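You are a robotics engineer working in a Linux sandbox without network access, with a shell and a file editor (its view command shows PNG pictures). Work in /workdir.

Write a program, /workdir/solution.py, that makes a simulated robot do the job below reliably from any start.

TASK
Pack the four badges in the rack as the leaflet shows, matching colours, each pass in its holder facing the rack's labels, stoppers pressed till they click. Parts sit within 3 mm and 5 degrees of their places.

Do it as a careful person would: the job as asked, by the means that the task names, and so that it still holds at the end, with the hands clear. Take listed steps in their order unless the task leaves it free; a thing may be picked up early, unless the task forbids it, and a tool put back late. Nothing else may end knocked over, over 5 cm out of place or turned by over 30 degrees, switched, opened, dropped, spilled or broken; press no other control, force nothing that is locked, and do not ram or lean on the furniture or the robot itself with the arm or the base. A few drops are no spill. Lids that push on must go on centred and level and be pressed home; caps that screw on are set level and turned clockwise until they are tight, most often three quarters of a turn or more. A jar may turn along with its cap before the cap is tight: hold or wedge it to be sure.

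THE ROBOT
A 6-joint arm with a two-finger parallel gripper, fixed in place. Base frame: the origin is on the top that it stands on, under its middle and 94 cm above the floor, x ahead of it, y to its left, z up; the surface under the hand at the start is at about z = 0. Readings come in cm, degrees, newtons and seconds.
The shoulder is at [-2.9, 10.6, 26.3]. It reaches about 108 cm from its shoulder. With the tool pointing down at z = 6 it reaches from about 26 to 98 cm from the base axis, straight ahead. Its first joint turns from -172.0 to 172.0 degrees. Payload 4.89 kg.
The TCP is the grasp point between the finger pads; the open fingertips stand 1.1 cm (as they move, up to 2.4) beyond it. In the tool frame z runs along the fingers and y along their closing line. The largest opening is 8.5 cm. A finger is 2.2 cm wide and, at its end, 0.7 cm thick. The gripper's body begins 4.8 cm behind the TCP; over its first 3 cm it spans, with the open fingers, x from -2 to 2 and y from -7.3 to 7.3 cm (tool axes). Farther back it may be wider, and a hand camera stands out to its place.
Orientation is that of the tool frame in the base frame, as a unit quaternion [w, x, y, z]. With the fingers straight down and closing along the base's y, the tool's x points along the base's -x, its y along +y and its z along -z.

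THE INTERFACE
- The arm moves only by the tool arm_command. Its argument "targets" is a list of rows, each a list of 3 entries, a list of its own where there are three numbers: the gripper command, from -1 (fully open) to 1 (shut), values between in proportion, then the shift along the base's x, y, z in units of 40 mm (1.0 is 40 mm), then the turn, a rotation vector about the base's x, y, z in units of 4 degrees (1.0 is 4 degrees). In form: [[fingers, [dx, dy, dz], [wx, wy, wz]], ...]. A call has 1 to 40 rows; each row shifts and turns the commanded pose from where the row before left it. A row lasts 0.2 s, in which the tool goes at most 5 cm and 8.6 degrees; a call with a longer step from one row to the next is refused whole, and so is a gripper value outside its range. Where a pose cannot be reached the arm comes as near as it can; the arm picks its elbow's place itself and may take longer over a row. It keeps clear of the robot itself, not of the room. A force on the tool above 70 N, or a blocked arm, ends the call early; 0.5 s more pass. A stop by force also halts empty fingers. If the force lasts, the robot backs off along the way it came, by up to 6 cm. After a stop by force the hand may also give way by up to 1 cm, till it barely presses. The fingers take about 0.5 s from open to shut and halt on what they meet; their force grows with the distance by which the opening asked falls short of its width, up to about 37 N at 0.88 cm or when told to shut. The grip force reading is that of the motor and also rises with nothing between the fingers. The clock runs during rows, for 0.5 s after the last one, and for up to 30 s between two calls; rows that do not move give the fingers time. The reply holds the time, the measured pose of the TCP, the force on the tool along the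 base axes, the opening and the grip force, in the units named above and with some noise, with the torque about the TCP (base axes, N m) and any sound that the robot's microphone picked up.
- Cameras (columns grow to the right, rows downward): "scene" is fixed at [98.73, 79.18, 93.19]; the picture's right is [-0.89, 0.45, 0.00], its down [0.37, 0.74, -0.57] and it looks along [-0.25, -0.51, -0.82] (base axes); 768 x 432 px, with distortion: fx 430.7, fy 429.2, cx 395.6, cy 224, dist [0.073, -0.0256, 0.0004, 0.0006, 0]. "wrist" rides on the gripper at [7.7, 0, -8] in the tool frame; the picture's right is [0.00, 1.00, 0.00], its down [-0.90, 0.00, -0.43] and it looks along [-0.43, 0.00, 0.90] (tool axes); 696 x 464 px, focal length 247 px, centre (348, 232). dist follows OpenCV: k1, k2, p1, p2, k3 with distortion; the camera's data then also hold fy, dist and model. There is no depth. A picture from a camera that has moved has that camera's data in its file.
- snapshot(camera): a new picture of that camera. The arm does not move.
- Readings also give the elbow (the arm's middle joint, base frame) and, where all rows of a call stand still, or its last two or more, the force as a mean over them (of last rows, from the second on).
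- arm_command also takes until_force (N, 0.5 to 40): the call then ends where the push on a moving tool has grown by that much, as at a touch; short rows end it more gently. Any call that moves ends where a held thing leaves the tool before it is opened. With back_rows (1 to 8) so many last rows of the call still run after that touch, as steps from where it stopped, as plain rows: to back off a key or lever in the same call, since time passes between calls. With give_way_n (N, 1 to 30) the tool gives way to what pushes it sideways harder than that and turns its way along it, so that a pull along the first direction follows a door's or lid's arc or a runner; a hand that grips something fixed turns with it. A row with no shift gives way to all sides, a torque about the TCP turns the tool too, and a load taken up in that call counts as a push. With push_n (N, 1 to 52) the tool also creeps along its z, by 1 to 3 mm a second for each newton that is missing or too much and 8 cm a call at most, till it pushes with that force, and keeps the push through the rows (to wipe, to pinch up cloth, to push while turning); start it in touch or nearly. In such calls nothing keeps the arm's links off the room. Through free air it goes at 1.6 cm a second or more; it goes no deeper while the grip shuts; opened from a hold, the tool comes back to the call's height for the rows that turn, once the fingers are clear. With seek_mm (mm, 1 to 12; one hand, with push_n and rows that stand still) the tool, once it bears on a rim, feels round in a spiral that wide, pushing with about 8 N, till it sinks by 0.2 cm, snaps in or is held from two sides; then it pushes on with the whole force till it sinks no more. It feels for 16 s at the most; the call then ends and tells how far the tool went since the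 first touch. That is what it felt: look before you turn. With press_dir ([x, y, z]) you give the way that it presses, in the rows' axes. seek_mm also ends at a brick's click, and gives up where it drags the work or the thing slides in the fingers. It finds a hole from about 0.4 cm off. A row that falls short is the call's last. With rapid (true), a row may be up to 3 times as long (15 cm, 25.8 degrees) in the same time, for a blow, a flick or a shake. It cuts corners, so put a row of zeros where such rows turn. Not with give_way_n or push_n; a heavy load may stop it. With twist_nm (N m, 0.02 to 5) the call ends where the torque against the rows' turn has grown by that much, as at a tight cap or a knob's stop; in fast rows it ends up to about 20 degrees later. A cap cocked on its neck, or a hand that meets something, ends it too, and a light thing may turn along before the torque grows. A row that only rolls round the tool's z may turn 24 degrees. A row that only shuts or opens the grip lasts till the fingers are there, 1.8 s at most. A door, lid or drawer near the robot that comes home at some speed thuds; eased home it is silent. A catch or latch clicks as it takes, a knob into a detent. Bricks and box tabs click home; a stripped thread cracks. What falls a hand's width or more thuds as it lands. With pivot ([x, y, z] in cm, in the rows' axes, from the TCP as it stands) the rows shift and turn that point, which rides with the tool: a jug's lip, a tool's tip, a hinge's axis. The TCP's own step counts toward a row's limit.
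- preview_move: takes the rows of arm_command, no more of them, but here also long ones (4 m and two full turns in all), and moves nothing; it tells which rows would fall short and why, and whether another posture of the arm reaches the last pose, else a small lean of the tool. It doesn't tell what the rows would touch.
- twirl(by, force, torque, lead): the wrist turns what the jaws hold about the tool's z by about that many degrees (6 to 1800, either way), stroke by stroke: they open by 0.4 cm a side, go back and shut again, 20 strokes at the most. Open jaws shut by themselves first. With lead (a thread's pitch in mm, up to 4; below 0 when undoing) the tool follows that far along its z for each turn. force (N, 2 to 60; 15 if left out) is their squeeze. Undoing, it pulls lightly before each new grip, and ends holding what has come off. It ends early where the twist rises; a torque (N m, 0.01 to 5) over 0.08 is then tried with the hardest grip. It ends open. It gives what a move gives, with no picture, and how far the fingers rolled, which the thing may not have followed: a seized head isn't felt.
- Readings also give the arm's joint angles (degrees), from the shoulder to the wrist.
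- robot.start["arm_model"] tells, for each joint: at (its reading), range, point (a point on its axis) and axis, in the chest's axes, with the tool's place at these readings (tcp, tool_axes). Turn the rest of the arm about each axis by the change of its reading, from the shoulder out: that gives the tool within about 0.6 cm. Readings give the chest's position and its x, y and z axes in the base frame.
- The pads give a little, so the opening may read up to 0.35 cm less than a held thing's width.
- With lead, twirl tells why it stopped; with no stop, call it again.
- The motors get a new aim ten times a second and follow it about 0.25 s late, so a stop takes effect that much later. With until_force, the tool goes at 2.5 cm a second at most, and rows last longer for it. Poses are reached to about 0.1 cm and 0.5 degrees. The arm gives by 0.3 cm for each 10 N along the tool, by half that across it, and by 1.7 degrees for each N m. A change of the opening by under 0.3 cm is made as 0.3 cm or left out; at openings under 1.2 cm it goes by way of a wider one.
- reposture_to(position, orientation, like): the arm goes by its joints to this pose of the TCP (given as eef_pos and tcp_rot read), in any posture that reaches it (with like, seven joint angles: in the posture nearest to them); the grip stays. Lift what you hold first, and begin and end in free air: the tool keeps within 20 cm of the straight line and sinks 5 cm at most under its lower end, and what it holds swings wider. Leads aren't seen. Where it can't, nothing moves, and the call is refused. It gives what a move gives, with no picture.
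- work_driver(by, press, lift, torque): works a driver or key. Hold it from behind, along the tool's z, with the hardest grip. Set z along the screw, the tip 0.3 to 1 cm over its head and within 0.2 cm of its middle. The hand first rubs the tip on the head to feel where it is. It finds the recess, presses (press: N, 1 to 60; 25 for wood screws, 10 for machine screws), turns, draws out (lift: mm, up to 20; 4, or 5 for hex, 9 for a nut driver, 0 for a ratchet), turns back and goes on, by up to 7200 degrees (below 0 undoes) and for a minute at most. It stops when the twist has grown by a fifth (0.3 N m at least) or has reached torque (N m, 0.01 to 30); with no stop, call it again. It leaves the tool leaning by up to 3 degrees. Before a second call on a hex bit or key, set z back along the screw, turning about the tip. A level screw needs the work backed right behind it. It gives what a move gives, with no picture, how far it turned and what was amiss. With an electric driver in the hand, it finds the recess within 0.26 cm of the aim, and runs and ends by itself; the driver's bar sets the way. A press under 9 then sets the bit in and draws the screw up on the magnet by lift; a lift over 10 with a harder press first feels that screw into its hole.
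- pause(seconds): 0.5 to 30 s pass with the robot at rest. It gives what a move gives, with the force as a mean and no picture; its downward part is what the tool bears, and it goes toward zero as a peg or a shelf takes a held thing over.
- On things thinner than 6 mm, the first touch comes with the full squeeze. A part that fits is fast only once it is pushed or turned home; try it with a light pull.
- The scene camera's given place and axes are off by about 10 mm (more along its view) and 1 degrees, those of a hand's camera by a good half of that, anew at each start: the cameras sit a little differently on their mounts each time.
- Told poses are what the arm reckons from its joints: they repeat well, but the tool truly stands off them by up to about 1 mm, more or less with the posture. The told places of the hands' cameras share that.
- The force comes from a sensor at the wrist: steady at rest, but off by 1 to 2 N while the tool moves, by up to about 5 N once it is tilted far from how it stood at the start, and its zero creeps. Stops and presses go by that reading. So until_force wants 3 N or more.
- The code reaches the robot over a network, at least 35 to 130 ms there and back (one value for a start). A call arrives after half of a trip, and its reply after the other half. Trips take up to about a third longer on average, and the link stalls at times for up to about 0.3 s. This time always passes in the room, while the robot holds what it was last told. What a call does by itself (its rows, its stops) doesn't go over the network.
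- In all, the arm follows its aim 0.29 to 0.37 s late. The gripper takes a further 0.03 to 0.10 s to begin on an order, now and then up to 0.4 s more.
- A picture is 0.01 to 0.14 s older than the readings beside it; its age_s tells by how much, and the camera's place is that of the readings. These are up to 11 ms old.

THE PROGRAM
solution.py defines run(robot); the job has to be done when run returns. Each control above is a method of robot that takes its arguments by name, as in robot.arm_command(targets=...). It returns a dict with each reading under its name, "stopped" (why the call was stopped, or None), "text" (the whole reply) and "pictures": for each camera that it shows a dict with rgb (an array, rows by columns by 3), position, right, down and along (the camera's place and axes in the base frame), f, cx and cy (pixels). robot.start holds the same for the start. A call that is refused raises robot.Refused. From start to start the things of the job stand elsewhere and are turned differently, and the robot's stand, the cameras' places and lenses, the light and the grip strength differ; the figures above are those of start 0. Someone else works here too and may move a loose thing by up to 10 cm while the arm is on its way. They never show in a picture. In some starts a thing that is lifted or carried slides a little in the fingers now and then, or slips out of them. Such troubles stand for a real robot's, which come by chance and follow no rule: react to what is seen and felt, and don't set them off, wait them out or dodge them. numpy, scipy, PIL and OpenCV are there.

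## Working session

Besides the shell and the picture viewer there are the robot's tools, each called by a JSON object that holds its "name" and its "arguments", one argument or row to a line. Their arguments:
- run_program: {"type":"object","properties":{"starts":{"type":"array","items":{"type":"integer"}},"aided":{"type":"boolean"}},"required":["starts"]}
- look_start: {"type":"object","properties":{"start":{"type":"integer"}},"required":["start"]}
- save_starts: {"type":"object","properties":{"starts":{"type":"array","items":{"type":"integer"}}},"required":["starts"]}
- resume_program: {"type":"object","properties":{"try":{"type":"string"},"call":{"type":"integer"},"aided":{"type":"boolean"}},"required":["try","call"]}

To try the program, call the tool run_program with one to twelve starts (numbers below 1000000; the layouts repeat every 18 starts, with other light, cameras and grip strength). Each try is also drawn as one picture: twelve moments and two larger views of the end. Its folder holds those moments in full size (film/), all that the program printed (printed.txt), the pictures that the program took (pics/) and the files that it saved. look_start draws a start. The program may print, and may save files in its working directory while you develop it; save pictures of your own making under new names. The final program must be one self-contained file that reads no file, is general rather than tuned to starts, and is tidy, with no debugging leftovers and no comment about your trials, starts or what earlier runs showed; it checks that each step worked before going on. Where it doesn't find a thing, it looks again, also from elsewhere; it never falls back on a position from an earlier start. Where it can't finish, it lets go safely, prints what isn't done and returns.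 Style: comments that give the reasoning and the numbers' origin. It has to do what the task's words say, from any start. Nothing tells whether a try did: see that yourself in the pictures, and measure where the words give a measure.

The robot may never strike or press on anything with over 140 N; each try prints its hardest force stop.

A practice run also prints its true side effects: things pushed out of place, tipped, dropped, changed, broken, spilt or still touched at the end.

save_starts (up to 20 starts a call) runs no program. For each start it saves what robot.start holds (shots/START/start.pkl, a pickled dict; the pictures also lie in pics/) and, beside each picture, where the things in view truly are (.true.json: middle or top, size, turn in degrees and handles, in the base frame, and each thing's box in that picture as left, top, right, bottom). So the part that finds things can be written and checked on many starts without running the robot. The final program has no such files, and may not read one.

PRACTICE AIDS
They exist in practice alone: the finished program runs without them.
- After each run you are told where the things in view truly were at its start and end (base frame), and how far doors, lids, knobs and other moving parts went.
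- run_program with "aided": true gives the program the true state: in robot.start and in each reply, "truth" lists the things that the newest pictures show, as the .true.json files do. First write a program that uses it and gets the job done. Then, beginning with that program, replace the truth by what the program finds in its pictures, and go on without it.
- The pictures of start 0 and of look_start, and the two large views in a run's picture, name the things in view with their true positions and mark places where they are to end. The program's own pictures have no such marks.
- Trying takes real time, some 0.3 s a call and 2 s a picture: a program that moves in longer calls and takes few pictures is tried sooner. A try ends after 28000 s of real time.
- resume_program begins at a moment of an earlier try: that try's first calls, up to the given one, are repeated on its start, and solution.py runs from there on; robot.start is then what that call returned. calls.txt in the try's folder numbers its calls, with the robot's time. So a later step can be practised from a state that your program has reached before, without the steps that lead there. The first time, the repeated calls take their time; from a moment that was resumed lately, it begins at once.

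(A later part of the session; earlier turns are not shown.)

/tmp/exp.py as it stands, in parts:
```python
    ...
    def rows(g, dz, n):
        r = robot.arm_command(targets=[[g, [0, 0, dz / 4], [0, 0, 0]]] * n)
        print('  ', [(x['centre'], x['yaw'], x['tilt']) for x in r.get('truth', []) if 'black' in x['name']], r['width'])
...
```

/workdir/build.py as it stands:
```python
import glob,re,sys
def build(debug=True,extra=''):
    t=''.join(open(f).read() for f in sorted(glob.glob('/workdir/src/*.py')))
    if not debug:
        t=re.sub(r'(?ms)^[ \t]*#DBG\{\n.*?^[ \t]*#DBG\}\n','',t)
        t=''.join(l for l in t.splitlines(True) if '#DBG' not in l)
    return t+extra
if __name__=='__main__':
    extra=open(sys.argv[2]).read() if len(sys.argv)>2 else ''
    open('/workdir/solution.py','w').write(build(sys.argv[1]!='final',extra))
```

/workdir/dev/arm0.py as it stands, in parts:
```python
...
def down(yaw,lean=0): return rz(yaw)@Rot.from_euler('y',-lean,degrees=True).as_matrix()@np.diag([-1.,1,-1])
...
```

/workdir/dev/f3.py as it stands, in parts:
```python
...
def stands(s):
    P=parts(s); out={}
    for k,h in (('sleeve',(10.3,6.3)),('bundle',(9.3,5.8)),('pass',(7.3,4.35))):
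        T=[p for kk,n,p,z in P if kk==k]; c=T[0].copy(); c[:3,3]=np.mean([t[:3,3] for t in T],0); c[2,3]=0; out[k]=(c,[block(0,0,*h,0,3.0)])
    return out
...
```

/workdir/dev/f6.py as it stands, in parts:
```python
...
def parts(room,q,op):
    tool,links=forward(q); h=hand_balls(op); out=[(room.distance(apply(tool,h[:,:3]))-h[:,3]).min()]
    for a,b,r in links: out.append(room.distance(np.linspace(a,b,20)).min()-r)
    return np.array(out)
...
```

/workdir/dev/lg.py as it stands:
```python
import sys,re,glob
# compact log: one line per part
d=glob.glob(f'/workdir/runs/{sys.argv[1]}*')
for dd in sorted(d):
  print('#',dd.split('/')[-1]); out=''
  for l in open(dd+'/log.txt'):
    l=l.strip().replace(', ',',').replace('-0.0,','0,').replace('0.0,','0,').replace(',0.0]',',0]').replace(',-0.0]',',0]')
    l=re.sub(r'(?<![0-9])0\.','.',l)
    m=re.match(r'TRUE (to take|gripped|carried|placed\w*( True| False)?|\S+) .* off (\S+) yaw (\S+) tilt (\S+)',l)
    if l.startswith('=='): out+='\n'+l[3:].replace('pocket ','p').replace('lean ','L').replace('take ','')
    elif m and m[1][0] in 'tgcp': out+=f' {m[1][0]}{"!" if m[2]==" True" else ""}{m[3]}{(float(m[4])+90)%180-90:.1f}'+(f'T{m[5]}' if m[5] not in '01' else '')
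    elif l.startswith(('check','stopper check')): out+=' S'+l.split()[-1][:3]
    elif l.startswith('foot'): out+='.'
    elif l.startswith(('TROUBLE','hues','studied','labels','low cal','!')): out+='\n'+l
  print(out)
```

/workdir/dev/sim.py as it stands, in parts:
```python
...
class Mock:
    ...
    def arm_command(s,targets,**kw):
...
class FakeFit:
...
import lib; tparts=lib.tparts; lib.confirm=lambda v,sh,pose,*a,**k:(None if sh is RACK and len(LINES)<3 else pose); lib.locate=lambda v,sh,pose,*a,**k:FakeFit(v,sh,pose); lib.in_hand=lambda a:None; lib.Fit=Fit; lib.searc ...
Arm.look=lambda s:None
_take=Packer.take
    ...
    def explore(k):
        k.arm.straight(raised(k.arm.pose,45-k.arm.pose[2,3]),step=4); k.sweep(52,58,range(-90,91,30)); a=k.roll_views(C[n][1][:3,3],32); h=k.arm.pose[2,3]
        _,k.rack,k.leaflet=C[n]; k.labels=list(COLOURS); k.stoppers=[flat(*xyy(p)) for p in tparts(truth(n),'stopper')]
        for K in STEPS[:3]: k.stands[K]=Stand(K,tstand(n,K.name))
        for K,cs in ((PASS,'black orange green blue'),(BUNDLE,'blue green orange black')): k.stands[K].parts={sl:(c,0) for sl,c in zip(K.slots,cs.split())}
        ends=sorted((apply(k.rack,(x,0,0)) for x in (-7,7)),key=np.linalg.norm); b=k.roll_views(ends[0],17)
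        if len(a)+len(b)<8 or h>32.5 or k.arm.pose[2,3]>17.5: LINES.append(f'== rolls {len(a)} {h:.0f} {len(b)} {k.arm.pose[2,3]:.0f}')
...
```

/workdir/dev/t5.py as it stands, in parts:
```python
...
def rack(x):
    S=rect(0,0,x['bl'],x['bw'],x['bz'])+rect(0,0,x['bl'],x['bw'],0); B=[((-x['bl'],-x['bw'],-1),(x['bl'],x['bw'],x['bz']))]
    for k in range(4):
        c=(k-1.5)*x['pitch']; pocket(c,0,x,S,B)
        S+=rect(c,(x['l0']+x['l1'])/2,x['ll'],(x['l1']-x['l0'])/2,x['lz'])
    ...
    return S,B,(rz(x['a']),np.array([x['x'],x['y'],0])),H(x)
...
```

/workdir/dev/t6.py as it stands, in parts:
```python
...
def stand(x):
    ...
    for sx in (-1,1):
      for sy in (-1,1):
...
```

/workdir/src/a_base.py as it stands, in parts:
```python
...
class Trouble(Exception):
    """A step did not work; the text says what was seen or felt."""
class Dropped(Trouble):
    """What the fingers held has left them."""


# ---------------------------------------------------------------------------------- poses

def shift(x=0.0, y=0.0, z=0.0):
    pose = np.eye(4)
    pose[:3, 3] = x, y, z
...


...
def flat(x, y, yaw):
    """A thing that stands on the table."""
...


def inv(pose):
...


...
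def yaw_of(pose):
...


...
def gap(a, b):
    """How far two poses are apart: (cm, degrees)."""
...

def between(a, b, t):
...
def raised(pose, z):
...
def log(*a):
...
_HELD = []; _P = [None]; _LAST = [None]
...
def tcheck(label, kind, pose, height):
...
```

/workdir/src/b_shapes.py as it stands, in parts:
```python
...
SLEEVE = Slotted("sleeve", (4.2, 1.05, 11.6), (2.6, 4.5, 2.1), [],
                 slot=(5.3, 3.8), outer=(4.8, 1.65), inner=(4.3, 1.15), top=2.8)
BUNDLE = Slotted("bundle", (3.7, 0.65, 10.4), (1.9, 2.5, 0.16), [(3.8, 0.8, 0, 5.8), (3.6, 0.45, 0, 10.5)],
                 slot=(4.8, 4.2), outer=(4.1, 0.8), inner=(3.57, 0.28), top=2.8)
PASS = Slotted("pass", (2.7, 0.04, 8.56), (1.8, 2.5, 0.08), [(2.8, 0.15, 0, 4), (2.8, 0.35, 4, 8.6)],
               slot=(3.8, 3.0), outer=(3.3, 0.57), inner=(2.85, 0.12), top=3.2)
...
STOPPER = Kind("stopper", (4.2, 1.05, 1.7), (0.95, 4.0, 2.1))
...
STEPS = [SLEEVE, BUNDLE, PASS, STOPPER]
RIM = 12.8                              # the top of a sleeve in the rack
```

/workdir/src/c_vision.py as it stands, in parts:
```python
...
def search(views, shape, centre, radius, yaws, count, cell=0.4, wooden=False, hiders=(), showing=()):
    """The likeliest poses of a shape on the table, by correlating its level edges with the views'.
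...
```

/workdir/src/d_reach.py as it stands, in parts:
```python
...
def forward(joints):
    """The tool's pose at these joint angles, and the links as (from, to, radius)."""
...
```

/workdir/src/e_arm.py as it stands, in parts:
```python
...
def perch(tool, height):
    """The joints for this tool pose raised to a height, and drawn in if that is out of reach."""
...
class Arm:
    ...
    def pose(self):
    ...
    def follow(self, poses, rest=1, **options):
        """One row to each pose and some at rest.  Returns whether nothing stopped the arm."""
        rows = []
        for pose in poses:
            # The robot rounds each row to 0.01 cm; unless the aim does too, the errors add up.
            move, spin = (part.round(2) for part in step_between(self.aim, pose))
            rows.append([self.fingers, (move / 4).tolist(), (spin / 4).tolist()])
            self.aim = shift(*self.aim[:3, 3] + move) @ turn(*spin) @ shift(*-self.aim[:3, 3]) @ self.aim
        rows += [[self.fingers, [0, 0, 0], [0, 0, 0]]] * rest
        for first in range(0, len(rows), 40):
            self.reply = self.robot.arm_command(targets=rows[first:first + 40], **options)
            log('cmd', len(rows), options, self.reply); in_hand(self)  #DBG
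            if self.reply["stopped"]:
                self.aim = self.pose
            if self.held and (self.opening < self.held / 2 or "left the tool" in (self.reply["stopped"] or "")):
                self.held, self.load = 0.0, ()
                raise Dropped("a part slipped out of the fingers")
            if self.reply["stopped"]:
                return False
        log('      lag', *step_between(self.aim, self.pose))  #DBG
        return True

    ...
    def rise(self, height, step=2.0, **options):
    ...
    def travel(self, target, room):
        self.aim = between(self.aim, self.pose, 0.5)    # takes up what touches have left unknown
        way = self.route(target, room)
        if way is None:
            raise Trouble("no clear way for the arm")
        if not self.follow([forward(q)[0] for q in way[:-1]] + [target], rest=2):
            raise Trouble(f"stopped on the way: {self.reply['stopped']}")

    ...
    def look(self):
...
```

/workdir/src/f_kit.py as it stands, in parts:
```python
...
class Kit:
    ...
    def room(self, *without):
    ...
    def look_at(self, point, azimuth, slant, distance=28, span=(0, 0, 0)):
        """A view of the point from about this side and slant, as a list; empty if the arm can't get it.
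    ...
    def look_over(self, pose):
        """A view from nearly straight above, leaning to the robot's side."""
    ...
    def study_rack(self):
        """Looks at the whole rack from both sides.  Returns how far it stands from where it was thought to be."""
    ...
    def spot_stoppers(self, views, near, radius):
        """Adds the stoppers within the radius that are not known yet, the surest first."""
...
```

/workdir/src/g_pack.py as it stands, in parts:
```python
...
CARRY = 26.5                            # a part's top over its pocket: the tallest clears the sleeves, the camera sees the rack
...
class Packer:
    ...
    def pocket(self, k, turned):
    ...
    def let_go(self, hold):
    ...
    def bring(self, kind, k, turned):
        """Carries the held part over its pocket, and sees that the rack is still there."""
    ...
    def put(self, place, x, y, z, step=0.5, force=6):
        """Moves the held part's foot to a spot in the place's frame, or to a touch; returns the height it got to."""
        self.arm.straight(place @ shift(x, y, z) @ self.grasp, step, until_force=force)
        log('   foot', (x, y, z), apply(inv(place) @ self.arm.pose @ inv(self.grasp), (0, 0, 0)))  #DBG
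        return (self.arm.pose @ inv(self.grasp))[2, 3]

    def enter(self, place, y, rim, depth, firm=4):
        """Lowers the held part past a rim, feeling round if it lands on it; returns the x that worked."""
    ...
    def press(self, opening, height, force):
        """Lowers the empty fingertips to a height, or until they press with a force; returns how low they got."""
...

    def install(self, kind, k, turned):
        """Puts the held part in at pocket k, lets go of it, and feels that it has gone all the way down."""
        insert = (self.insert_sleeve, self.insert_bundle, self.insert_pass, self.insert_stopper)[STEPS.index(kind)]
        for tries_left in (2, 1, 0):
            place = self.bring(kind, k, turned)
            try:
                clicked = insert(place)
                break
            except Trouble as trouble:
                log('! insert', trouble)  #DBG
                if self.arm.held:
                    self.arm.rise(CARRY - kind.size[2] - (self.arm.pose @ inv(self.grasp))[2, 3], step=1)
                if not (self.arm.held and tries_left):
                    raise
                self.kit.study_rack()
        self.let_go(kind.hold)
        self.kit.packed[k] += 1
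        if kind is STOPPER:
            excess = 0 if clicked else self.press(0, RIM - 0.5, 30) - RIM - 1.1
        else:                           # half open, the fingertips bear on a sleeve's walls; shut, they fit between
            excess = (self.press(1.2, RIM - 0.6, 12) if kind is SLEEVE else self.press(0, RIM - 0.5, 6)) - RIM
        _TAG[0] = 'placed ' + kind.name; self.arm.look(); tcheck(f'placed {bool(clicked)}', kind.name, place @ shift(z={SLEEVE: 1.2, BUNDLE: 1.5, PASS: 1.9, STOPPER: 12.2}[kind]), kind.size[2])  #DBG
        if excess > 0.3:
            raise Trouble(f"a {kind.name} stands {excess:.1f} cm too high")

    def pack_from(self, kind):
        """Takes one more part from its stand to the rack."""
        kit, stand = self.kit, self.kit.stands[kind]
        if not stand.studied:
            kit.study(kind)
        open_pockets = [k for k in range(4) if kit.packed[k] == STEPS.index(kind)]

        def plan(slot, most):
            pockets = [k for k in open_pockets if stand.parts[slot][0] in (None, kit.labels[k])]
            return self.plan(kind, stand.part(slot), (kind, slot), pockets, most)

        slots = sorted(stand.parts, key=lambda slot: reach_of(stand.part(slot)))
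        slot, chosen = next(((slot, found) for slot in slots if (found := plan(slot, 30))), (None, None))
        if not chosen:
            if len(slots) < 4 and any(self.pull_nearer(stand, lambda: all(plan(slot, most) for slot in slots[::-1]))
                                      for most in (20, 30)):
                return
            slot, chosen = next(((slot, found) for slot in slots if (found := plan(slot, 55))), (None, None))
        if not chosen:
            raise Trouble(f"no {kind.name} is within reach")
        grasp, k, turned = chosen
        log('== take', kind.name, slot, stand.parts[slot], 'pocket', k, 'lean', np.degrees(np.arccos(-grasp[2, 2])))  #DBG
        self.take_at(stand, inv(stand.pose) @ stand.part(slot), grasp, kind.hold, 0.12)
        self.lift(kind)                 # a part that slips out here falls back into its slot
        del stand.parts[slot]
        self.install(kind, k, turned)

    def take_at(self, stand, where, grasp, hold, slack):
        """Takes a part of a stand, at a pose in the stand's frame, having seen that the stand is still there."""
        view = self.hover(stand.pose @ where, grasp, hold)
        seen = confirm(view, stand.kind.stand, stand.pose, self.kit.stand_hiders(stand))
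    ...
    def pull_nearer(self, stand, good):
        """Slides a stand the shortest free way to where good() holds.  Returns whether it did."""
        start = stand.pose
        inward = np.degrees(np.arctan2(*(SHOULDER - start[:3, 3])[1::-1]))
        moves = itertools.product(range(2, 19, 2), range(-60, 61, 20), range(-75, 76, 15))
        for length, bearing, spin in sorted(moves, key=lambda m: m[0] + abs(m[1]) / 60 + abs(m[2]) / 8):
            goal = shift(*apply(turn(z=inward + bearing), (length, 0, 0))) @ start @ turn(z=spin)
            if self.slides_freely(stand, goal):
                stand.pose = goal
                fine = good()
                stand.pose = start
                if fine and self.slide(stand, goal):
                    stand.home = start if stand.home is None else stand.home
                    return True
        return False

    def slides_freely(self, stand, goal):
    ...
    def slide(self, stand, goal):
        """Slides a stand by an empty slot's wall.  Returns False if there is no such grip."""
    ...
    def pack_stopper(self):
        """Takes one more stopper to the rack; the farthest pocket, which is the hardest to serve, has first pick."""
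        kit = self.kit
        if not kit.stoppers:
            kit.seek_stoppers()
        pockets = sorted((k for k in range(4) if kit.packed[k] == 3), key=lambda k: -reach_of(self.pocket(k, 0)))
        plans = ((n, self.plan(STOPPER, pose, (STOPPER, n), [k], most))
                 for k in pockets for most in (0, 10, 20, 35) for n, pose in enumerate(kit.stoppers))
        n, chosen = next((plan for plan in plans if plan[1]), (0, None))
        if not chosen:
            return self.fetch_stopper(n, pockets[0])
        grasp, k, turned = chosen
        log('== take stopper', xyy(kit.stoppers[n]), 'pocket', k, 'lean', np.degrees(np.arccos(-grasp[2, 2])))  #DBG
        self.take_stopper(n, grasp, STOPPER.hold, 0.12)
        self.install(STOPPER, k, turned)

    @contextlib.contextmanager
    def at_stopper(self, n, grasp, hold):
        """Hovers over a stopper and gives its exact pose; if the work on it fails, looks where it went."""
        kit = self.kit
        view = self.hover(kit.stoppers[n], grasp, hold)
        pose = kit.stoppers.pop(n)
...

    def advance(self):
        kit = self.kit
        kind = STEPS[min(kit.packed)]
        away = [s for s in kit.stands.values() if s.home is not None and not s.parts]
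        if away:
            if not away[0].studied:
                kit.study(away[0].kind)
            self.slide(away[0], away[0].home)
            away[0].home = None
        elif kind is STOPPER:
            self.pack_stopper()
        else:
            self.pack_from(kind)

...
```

```bash
cd /workdir; python dev/lg.py 031_start23 | grep "^bundle\|^pass" | cut -c1-200; grep -A70 "take pass.*pocket 0" runs/031_start23/log.txt | grep -A40 "carried" | grep -v "lag" | cut -c1-150 | head -32
```

```text
bundle (-4.8,4.2) ('orange',180) p0 L30.0 S.99 t[-.04,-.01,0]-0.4 g[-.07,.17,0]0.6 S.67 c[-.05,.18,.04]-0.1... p[-.34,0,0]-0.1
bundle (-4.8,-4.2) ('black',180) p1 L10.0 S.96 t[.04,-.01,0]0.3 g[-.03,.17,0]0.4 S.76 c[0,.22,.01]-0.1... p[.03,.03,0]0.0
bundle (4.8,4.2) ('blue',180) p2 L25.0 S.97 t[-.02,.09,0]0.1 g[-.02,.16,0]-0.2
bundle (4.8,-4.2) ('green',180) p3 L30.0 S.98 t[0,-.01,0]0.2 g[-.07,.12,0]0.1
pass (-3.8,3.0) ('green',180) p3 L25.0 S.84 t[-.09,.12,.02]-0.3T2 g[0,0,.02]-0.1 S.67 c[-.07,0,-.04]-0.3.......... p[.04,.02,.02]0.0
pass (3.8,3.0) ('black',180) p1 L.0 S.89 t[-.01,-.09,.02]-0.2T2 g[-.06,.01,.02]-0.2 S.55 c[-.04,-.02,.03]0.3.......... p[.03,.03,.02]0.0
pass (-3.8,-3.0) ('blue',180) p2 L5.0 S.9 t[-.02,-.21,.02]-0.3T2 g[-.02,.05,.02]-0.2 S.68 c[.03,.04,-.04]-0.4.......... p[.03,-.02,.02]-0.1
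pass (3.8,-3.0) ('orange',180) p0 L.0 S.77 t[.01,-.11,.02]-0.3T2 g[.05,0,.02]-0.3 S.49 c[.08,-.02,.05]-0.3.......... p[.25,0,.02]0.0
TRUE carried visitor pass off [0.08, -0.02, 0.05] yaw -0.3 tilt 0 [18.0, 26.6]
  cmd 8 {'until_force': 6} 709.8 [77.75, -36.18, 24.01] F [-0.9, -0.8, 0.1] [0.12, -0.16, 0.0] w 0.08 33.3  
   foot (0, 0.45, 14.8) [0.05, 0.46, 14.79]
  cmd 28 {'until_force': 4} 716.0 [77.79, -36.18, 20.04] F [0.0, -0.8, 0.2] [0.12, -0.04, -0.01] w 0.08 33.5  
   foot (0, 0.45, 10.8) [0.02, 0.49, 10.82]
  cmd 2 {'until_force': 6} 717.0 [77.67, -36.03, 19.81] F [-0.4, -1.2, -0.4] [0.17, -0.1, -0.01] w 0.08 33.1  
   foot (0, 0.3, 10.6) [0.0, 0.3, 10.59]
  cmd 4 {'until_force': 6} 718.5 [77.32, -35.77, 19.81] F [0.5, -1.0, -0.1] [0.16, 0.04, 0.0] w 0.08 32.9  
   foot (0, -0.18, 10.6) [0.07, -0.13, 10.59]
  cmd 18 {'until_force': 3.5} 722.7 [77.33, -35.78, 17.82] F [-0.4, -0.7, 0.5] [0.12, -0.1, 0.01] w 0.08 32.9  
   foot (0, -0.18, 8.6) [0.07, -0.12, 8.6]
  cmd 3 {'until_force': 3.5} 724.0 [77.42, -35.9, 17.5] F [-0.8, -0.4, -0.1] [0.06, -0.15, 0.0] w 0.08 32.7  
   foot (0, 0.05, 8.3) [0.09, 0.03, 8.28]
  cmd 10 {'until_force': 3.5} 726.6 [77.48, -35.93, 15.52] F [-0.7, -0.5, 0.2] [0.09, -0.13, 0.0] w 0.08 32.3  
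   foot (0, 0.05, 6.290000000000001) [0.07, 0.1, 6.3]
  cmd 3 {'until_force': 3.5} 727.8 [77.36, -36.02, 15.5] F [-0.9, -0.6, -0.2] [0.1, -0.17, 0.01] w 0.08 32.9  
   foot (0.12, 0.05, 6.290000000000001) [0.21, 0.08, 6.28]
  cmd 4 {'until_force': 3.5} 729.2 [77.49, -35.84, 15.5] F [-1.3, -0.7, -0.9] [0.1, -0.24, 0.0] w 0.08 33.0  
   foot (-0.12, 0.05, 6.290000000000001) [-0.01, 0.04, 6.28]
  cmd 3 {'until_force': 3.5} 730.5 [77.49, -35.84, 15.5] F [-1.3, -0.7, -0.7] [0.1, -0.22, 0.01] w 0.08 32.9  
   foot (0, 0.05, 6.290000000000001) [-0.01, 0.04, 6.28]
  cmd 2  731.7 [77.48, -35.96, 15.52] F [-0.4, -0.4, 0.1] [0.06, -0.09, 0.0] w 1.6 0.1  
  cmd 4  733.2 [77.43, -35.92, 20.28] F [-0.8, -0.3, -0.1] [0.05, -0.16, -0.01] w 1.6 0.2  
  cmd 2  734.4 [77.43, -35.92, 20.27] F [-1.0, 0.1, -0.3] [-0.01, -0.17, -0.01] w 0.0 32.7  
  cmd 24 {'until_force': 6} 740.0 [77.5, -35.86, 14.74] F [-0.2, -0.6, 0.2] [0.09, -0.05, 0.01] w 0.0 32.8  
   pressed 12.34 None
  cmd 4  741.4 [77.46, -35.92, 20.31] F [-0.9, -0.2, -0.2] [0.03, -0.15, -0.02] w 0.0 32.6  
```

```bash
cd /workdir/dev; cat > u8.py <<'E'
import re,glob,numpy as np,ast
np.set_printoptions(precision=2,suppress=True,linewidth=200)
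R=[];G=[]
for f in sorted(glob.glob('/workdir/runs/031*/log.txt')):
    for seg in open(f).read().split('== take')[1:]:
        if not seg.startswith(' pass'): continue
        F=[(ast.literal_eval(a),ast.literal_eval(b)) for a,b in re.findall(r'foot (\(.*?\)) (\[.*?\])',seg)]
        if len(F)!=10: continue
        c=ast.literal_eval(re.search(r'carried .* off (\[.*?\])',seg)[1])[0]; p=ast.literal_eval(re.search(r'placed .* off (\[.*?\])',seg)[1])[0]
        R.append([b[0]-a[0] for a,b in F]+[c,p])
R=np.array(R); print(R[:12]); print('sd',R.std(0)); print('mean',R.mean(0)); print('diff sd',np.diff(R[:,:10]).std(0)); print(np.corrcoef(R[:,7:10].mean(1)+R[:,10],R[:,11])[0,1])
E
python u8.py
```

```text
[[ 0.01 -0.01 -0.02  0.01  0.    0.02 -0.01 -0.03  0.03  0.01 -0.05  0.05]
 [ 0.02  0.   -0.05  0.02 -0.01  0.02  0.03  0.    0.03  0.04  0.01  0.  ]
 [ 0.05  0.04  0.01  0.02  0.08  0.06  0.1   0.04  0.03  0.02 -0.07 -0.08]
 [ 0.01  0.01  0.04 -0.   -0.    0.03  0.03 -0.03  0.    0.02 -0.05 -0.02]
 [-0.07 -0.03 -0.04 -0.01 -0.01 -0.04 -0.03 -0.01 -0.02 -0.06 -0.07  0.04]
 [ 0.05 -0.05  0.01  0.03 -0.01 -0.01  0.01  0.02 -0.02  0.01 -0.04  0.03]
 [ 0.    0.03  0.01 -0.03 -0.    0.   -0.01  0.02 -0.01  0.02  0.03  0.03]
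 [ 0.05  0.02  0.    0.07  0.07  0.09  0.07  0.09  0.11 -0.01  0.08  0.25]
 [-0.03  0.04  0.02  0.01  0.    0.02  0.02 -0.02 -0.04  0.01  0.07  0.1 ]
 [ 0.07  0.04  0.03 -0.    0.04  0.05  0.07  0.01  0.02  0.05  0.07  0.06]
 [-0.    0.02  0.04 -0.04 -0.02 -0.01 -0.01  0.04 -0.03 -0.02  0.09  0.04]
 [-0.02 -0.03 -0.03  0.    0.    0.03  0.    0.02 -0.02  0.    0.08  0.05]]
sd [0.04 0.03 0.04 0.03 0.03 0.04 0.04 0.04 0.04 0.03 0.05 0.08]
mean [ 0.   -0.01  0.    0.    0.    0.    0.01  0.    0.01  0.   -0.    0.01]
diff sd [0.04 0.04 0.04 0.03 0.03 0.03 0.03 0.04 0.04]
0.5958049907480373
```

```bash
cd /workdir; python - <<'E'
p='src/a_base.py'; s=open(p).read()
s=s.replace('''    """What the fingers held has left them."""
''','''    """What the fingers held has left them."""


class Stuck(Exception):
    """The job can't be finished; the text says why."""
''')
open(p,'w').write(s)

p='src/e_arm.py'; s=open(p).read()
s=s.replace('''            self.reply = self.robot.arm_command(targets=rows[first:first + 40], **options)
''','''            try:
                self.reply = self.robot.arm_command(targets=rows[first:first + 40], **options)
            except self.robot.Refused as refusal:
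                self.aim = self.pose
                raise Trouble(f"a move was refused: {refusal}") from refusal
''')
s=s.replace('''        return True

    def straight''','''        # A third of what is left over is a steady offset between the aim and the arm; the rest is scatter.
        self.aim = between(self.aim, self.pose, 0.33)
        return True

    def straight''')
s=s.replace('''        self.aim = between(self.aim, self.pose, 0.5)    # takes up what touches have left unknown
''','')
open(p,'w').write(s)

p='src/g_pack.py'; s=open(p).read()
a=s.index('    def install('); b=s.index('    def pack_from')
s=s[:a]+'''    def foot(self):
        """The height of the held part's foot, or of where it would be."""
        return (self.arm.pose @ inv(self.grasp))[2, 3]

    def insert(self, kind, k, turned):
        """Gets the held part into its place at pocket k; returns whether something clicked."""
        method = (self.insert_sleeve, self.insert_bundle, self.insert_pass, self.insert_stopper)[STEPS.index(kind)]
        for tries_left in (2, 1, 0):
            place = self.bring(kind, k, turned)
            try:
                return method(place)
            except Dropped:
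                # From so low a part can only have fallen into its place.
                if self.foot() > {SLEEVE: 3.5, PASS: 9.0}.get(kind, RIM - 0.2):
                    raise
                return False
            except Trouble as trouble:
                log('! insert', trouble)  #DBG
                self.arm.rise(CARRY - kind.size[2] - self.foot(), step=1)
                if not tries_left:
                    raise
                self.kit.study_rack()

    def install(self, kind, k, turned):
        """Puts the held part in at pocket k, lets go of it, and feels that it has gone all the way down."""
        clicked = self.insert(kind, k, turned)
        self.let_go(kind.hold)
        # Half open, the fingertips bear on a sleeve's walls; shut, they fit between them.
        opening, top, force = {SLEEVE: (1.2, RIM, 12), STOPPER: (0, RIM + 1.1, 30)}.get(kind, (0, RIM, 6))
        if not (clicked or any(self.press(opening, top - 0.6 - force / 30, force) < top + 0.3 for _ in range(2))):
            raise Stuck(f"a {kind.name} stands too high in its place")
        self.kit.packed[k] += 1
        _TAG[0] = 'placed ' + kind.name; self.arm.look(); tcheck(f'placed {bool(clicked)}', kind.name, self.pocket(k, turned) @ shift(z={SLEEVE: 1.2, BUNDLE: 1.5, PASS: 1.9, STOPPER: 12.2}[kind]), kind.size[2])  #DBG

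'''+s[b:]
s=s.replace("        return (self.arm.pose @ inv(self.grasp))[2, 3]\n\n    def enter","        return self.foot()\n\n    def enter")
s=s.replace('''        del stand.parts[slot]
        self.install(kind, k, turned)
''','''        del stand.parts[slot]
        try:
            self.install(kind, k, turned)
        except Dropped as drop:
            raise Stuck(f"a {kind.name} slipped out of the fingers and has fallen over") from drop
''')
s=s.replace('''        self.install(STOPPER, k, turned)
''','''        try:
            self.install(STOPPER, k, turned)
        except Dropped:
            below = flat(*self.arm.pose[:2, 3], 0)
            kit.spot_stoppers(kit.look_over(below), below, 22)
            raise
''')
a=s.index('    def advance(self)')
s=s[:a]+'''    def restore(self, stand):
        """Slides an emptied stand back to where it was pulled from."""
        if not self.slide(stand, stand.home):
            print(f"Not done: the stand of the {stand.kind.name}s could not be put back.")
        elif gap(stand.pose, stand.home)[0] > 2:
            raise Trouble("a stand stopped short of its place")
        stand.home = None

    def advance(self):
        kind = STEPS[min(self.kit.packed)]
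        away = [s for s in self.kit.stands.values() if s.home is not None and not s.parts]
        if away:
            self.restore(away[0])
        elif kind is STOPPER:
            self.pack_stopper()
        else:
            self.pack_from(kind)

    def pack(self):
        self.kit.explore()
        effort = collections.Counter()  # spent on each part: a setback counts three times as much as a step
        while min(self.kit.packed) < 4:
            effort[sum(self.kit.packed)] += 1
            try:
                self.advance()
            except Trouble as trouble:
                _HELD[:] = []; log('! setback', trouble); _TAG[0] = 'setback'; self.arm.look(); log('! truth', [(t['name'][:12], t['centre'], t['tilt']) for t in _TRUTH[0] or [] if t['tilt'] > 4])  #DBG
                if self.arm.held:
                    raise
                effort[sum(self.kit.packed)] += 2
                print("Setback:", trouble)
            if max(effort.values()) > 18:
                raise Stuck("too many tries at one part")

    def withdraw(self):
        """Sets down what the hand still holds where it came from, and takes the hand clear."""
        arm = self.arm
        with contextlib.suppress(Trouble):
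            if arm.held:
                arm.travel(raised(self.origin @ self.grasp, 14), self.kit.room())
                self.put(self.origin, 0, 0, 0, 0.3, force=4)
                self.let_go(SLEEVE.hold)
        with contextlib.suppress(Trouble):
            high = perch(arm.pose, 30)
            if high is not None:
                arm.travel(forward(high)[0], self.kit.room())

    def report(self):
        for k, done in enumerate(self.kit.packed):
            if done < 4:
                print(f"Not done: badge {k + 1} of 4 lacks its", ", ".join(kind.name for kind in STEPS[done:]))
        if min(self.kit.packed) == 4:
            print("All four badges are packed.")


def run(robot):
    packer = Packer(robot)
    _P[0] = packer  #DBG
    try:
        packer.pack()
    except (Trouble, Stuck) as trouble:
        log('TROUBLE', trouble)  #DBG
        _TAG[0] = 'trouble'; packer.arm.look(); log('! truth', [(t['name'][:12], t['centre'], t['tilt']) for t in _TRUTH[0] or [] if t['tilt'] > 4])  #DBG
        print("Stopped:", trouble)
    packer.withdraw()
    packer.report()
    _TAG[0] = 'end'; packer.kit.rack is None or packer.kit.look_at(packer.kit.rack[:3, 3], yaw_of(packer.kit.rack) - 90, 12, 42, span=32 * packer.kit.rack[:3, 0]); log('cpu', time.process_time())  #DBG
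'''
open(p,'w').write(s)
E
sed -i 's/P.run()/P.pack()/' dev/mk.py; sed -i 's/except Trouble as t/except (Trouble,Stuck) as t/' dev/mk.py; sed -i "s/^Arm.look=lambda s:None/Arm.look=lambda s:None; Mock.Refused=KeyError/" dev/sim.py; python build.py dbg; cd dev; python sim.py 7 | cut -c1-300; grep cpu ../runs/031*/log.txt
```

```text
All four badges are packed.
7|2905|4s|tudied rack [0,0,-0] 1 2|S (-5.3,3.8) (None,0) p2 L15|slide S [-1,-2,15] (-5.3,-3.8) L0|S (5.3,3.8) (None,0) p3 L20|slide S [1,2,-15] (-5.3,-3.8) L0|B (4.8,4.2) ('black',0) p1 L10|B (-4.8,4.2) ('green',0) p3 L25|fetch stopper [98,42,-130] to [77,26,-40] [3,-0,165] L25
../runs/031_start20/log.txt:cpu 90.147416646
../runs/031_start23/log.txt:cpu 94.436776494
../runs/031_start26/log.txt:cpu 75.524102046
../runs/031_start27/log.txt:cpu 92.476399784
../runs/031_start29/log.txt:cpu 79.493143146
../runs/031_start31/log.txt:cpu 78.23881752
```

```bash
cd /workdir; sed -i 's|top - 0.6 - force / 30|top - 0.3 - force / 30|' src/g_pack.py; python build.py dbg
```

```text
(no output)
```

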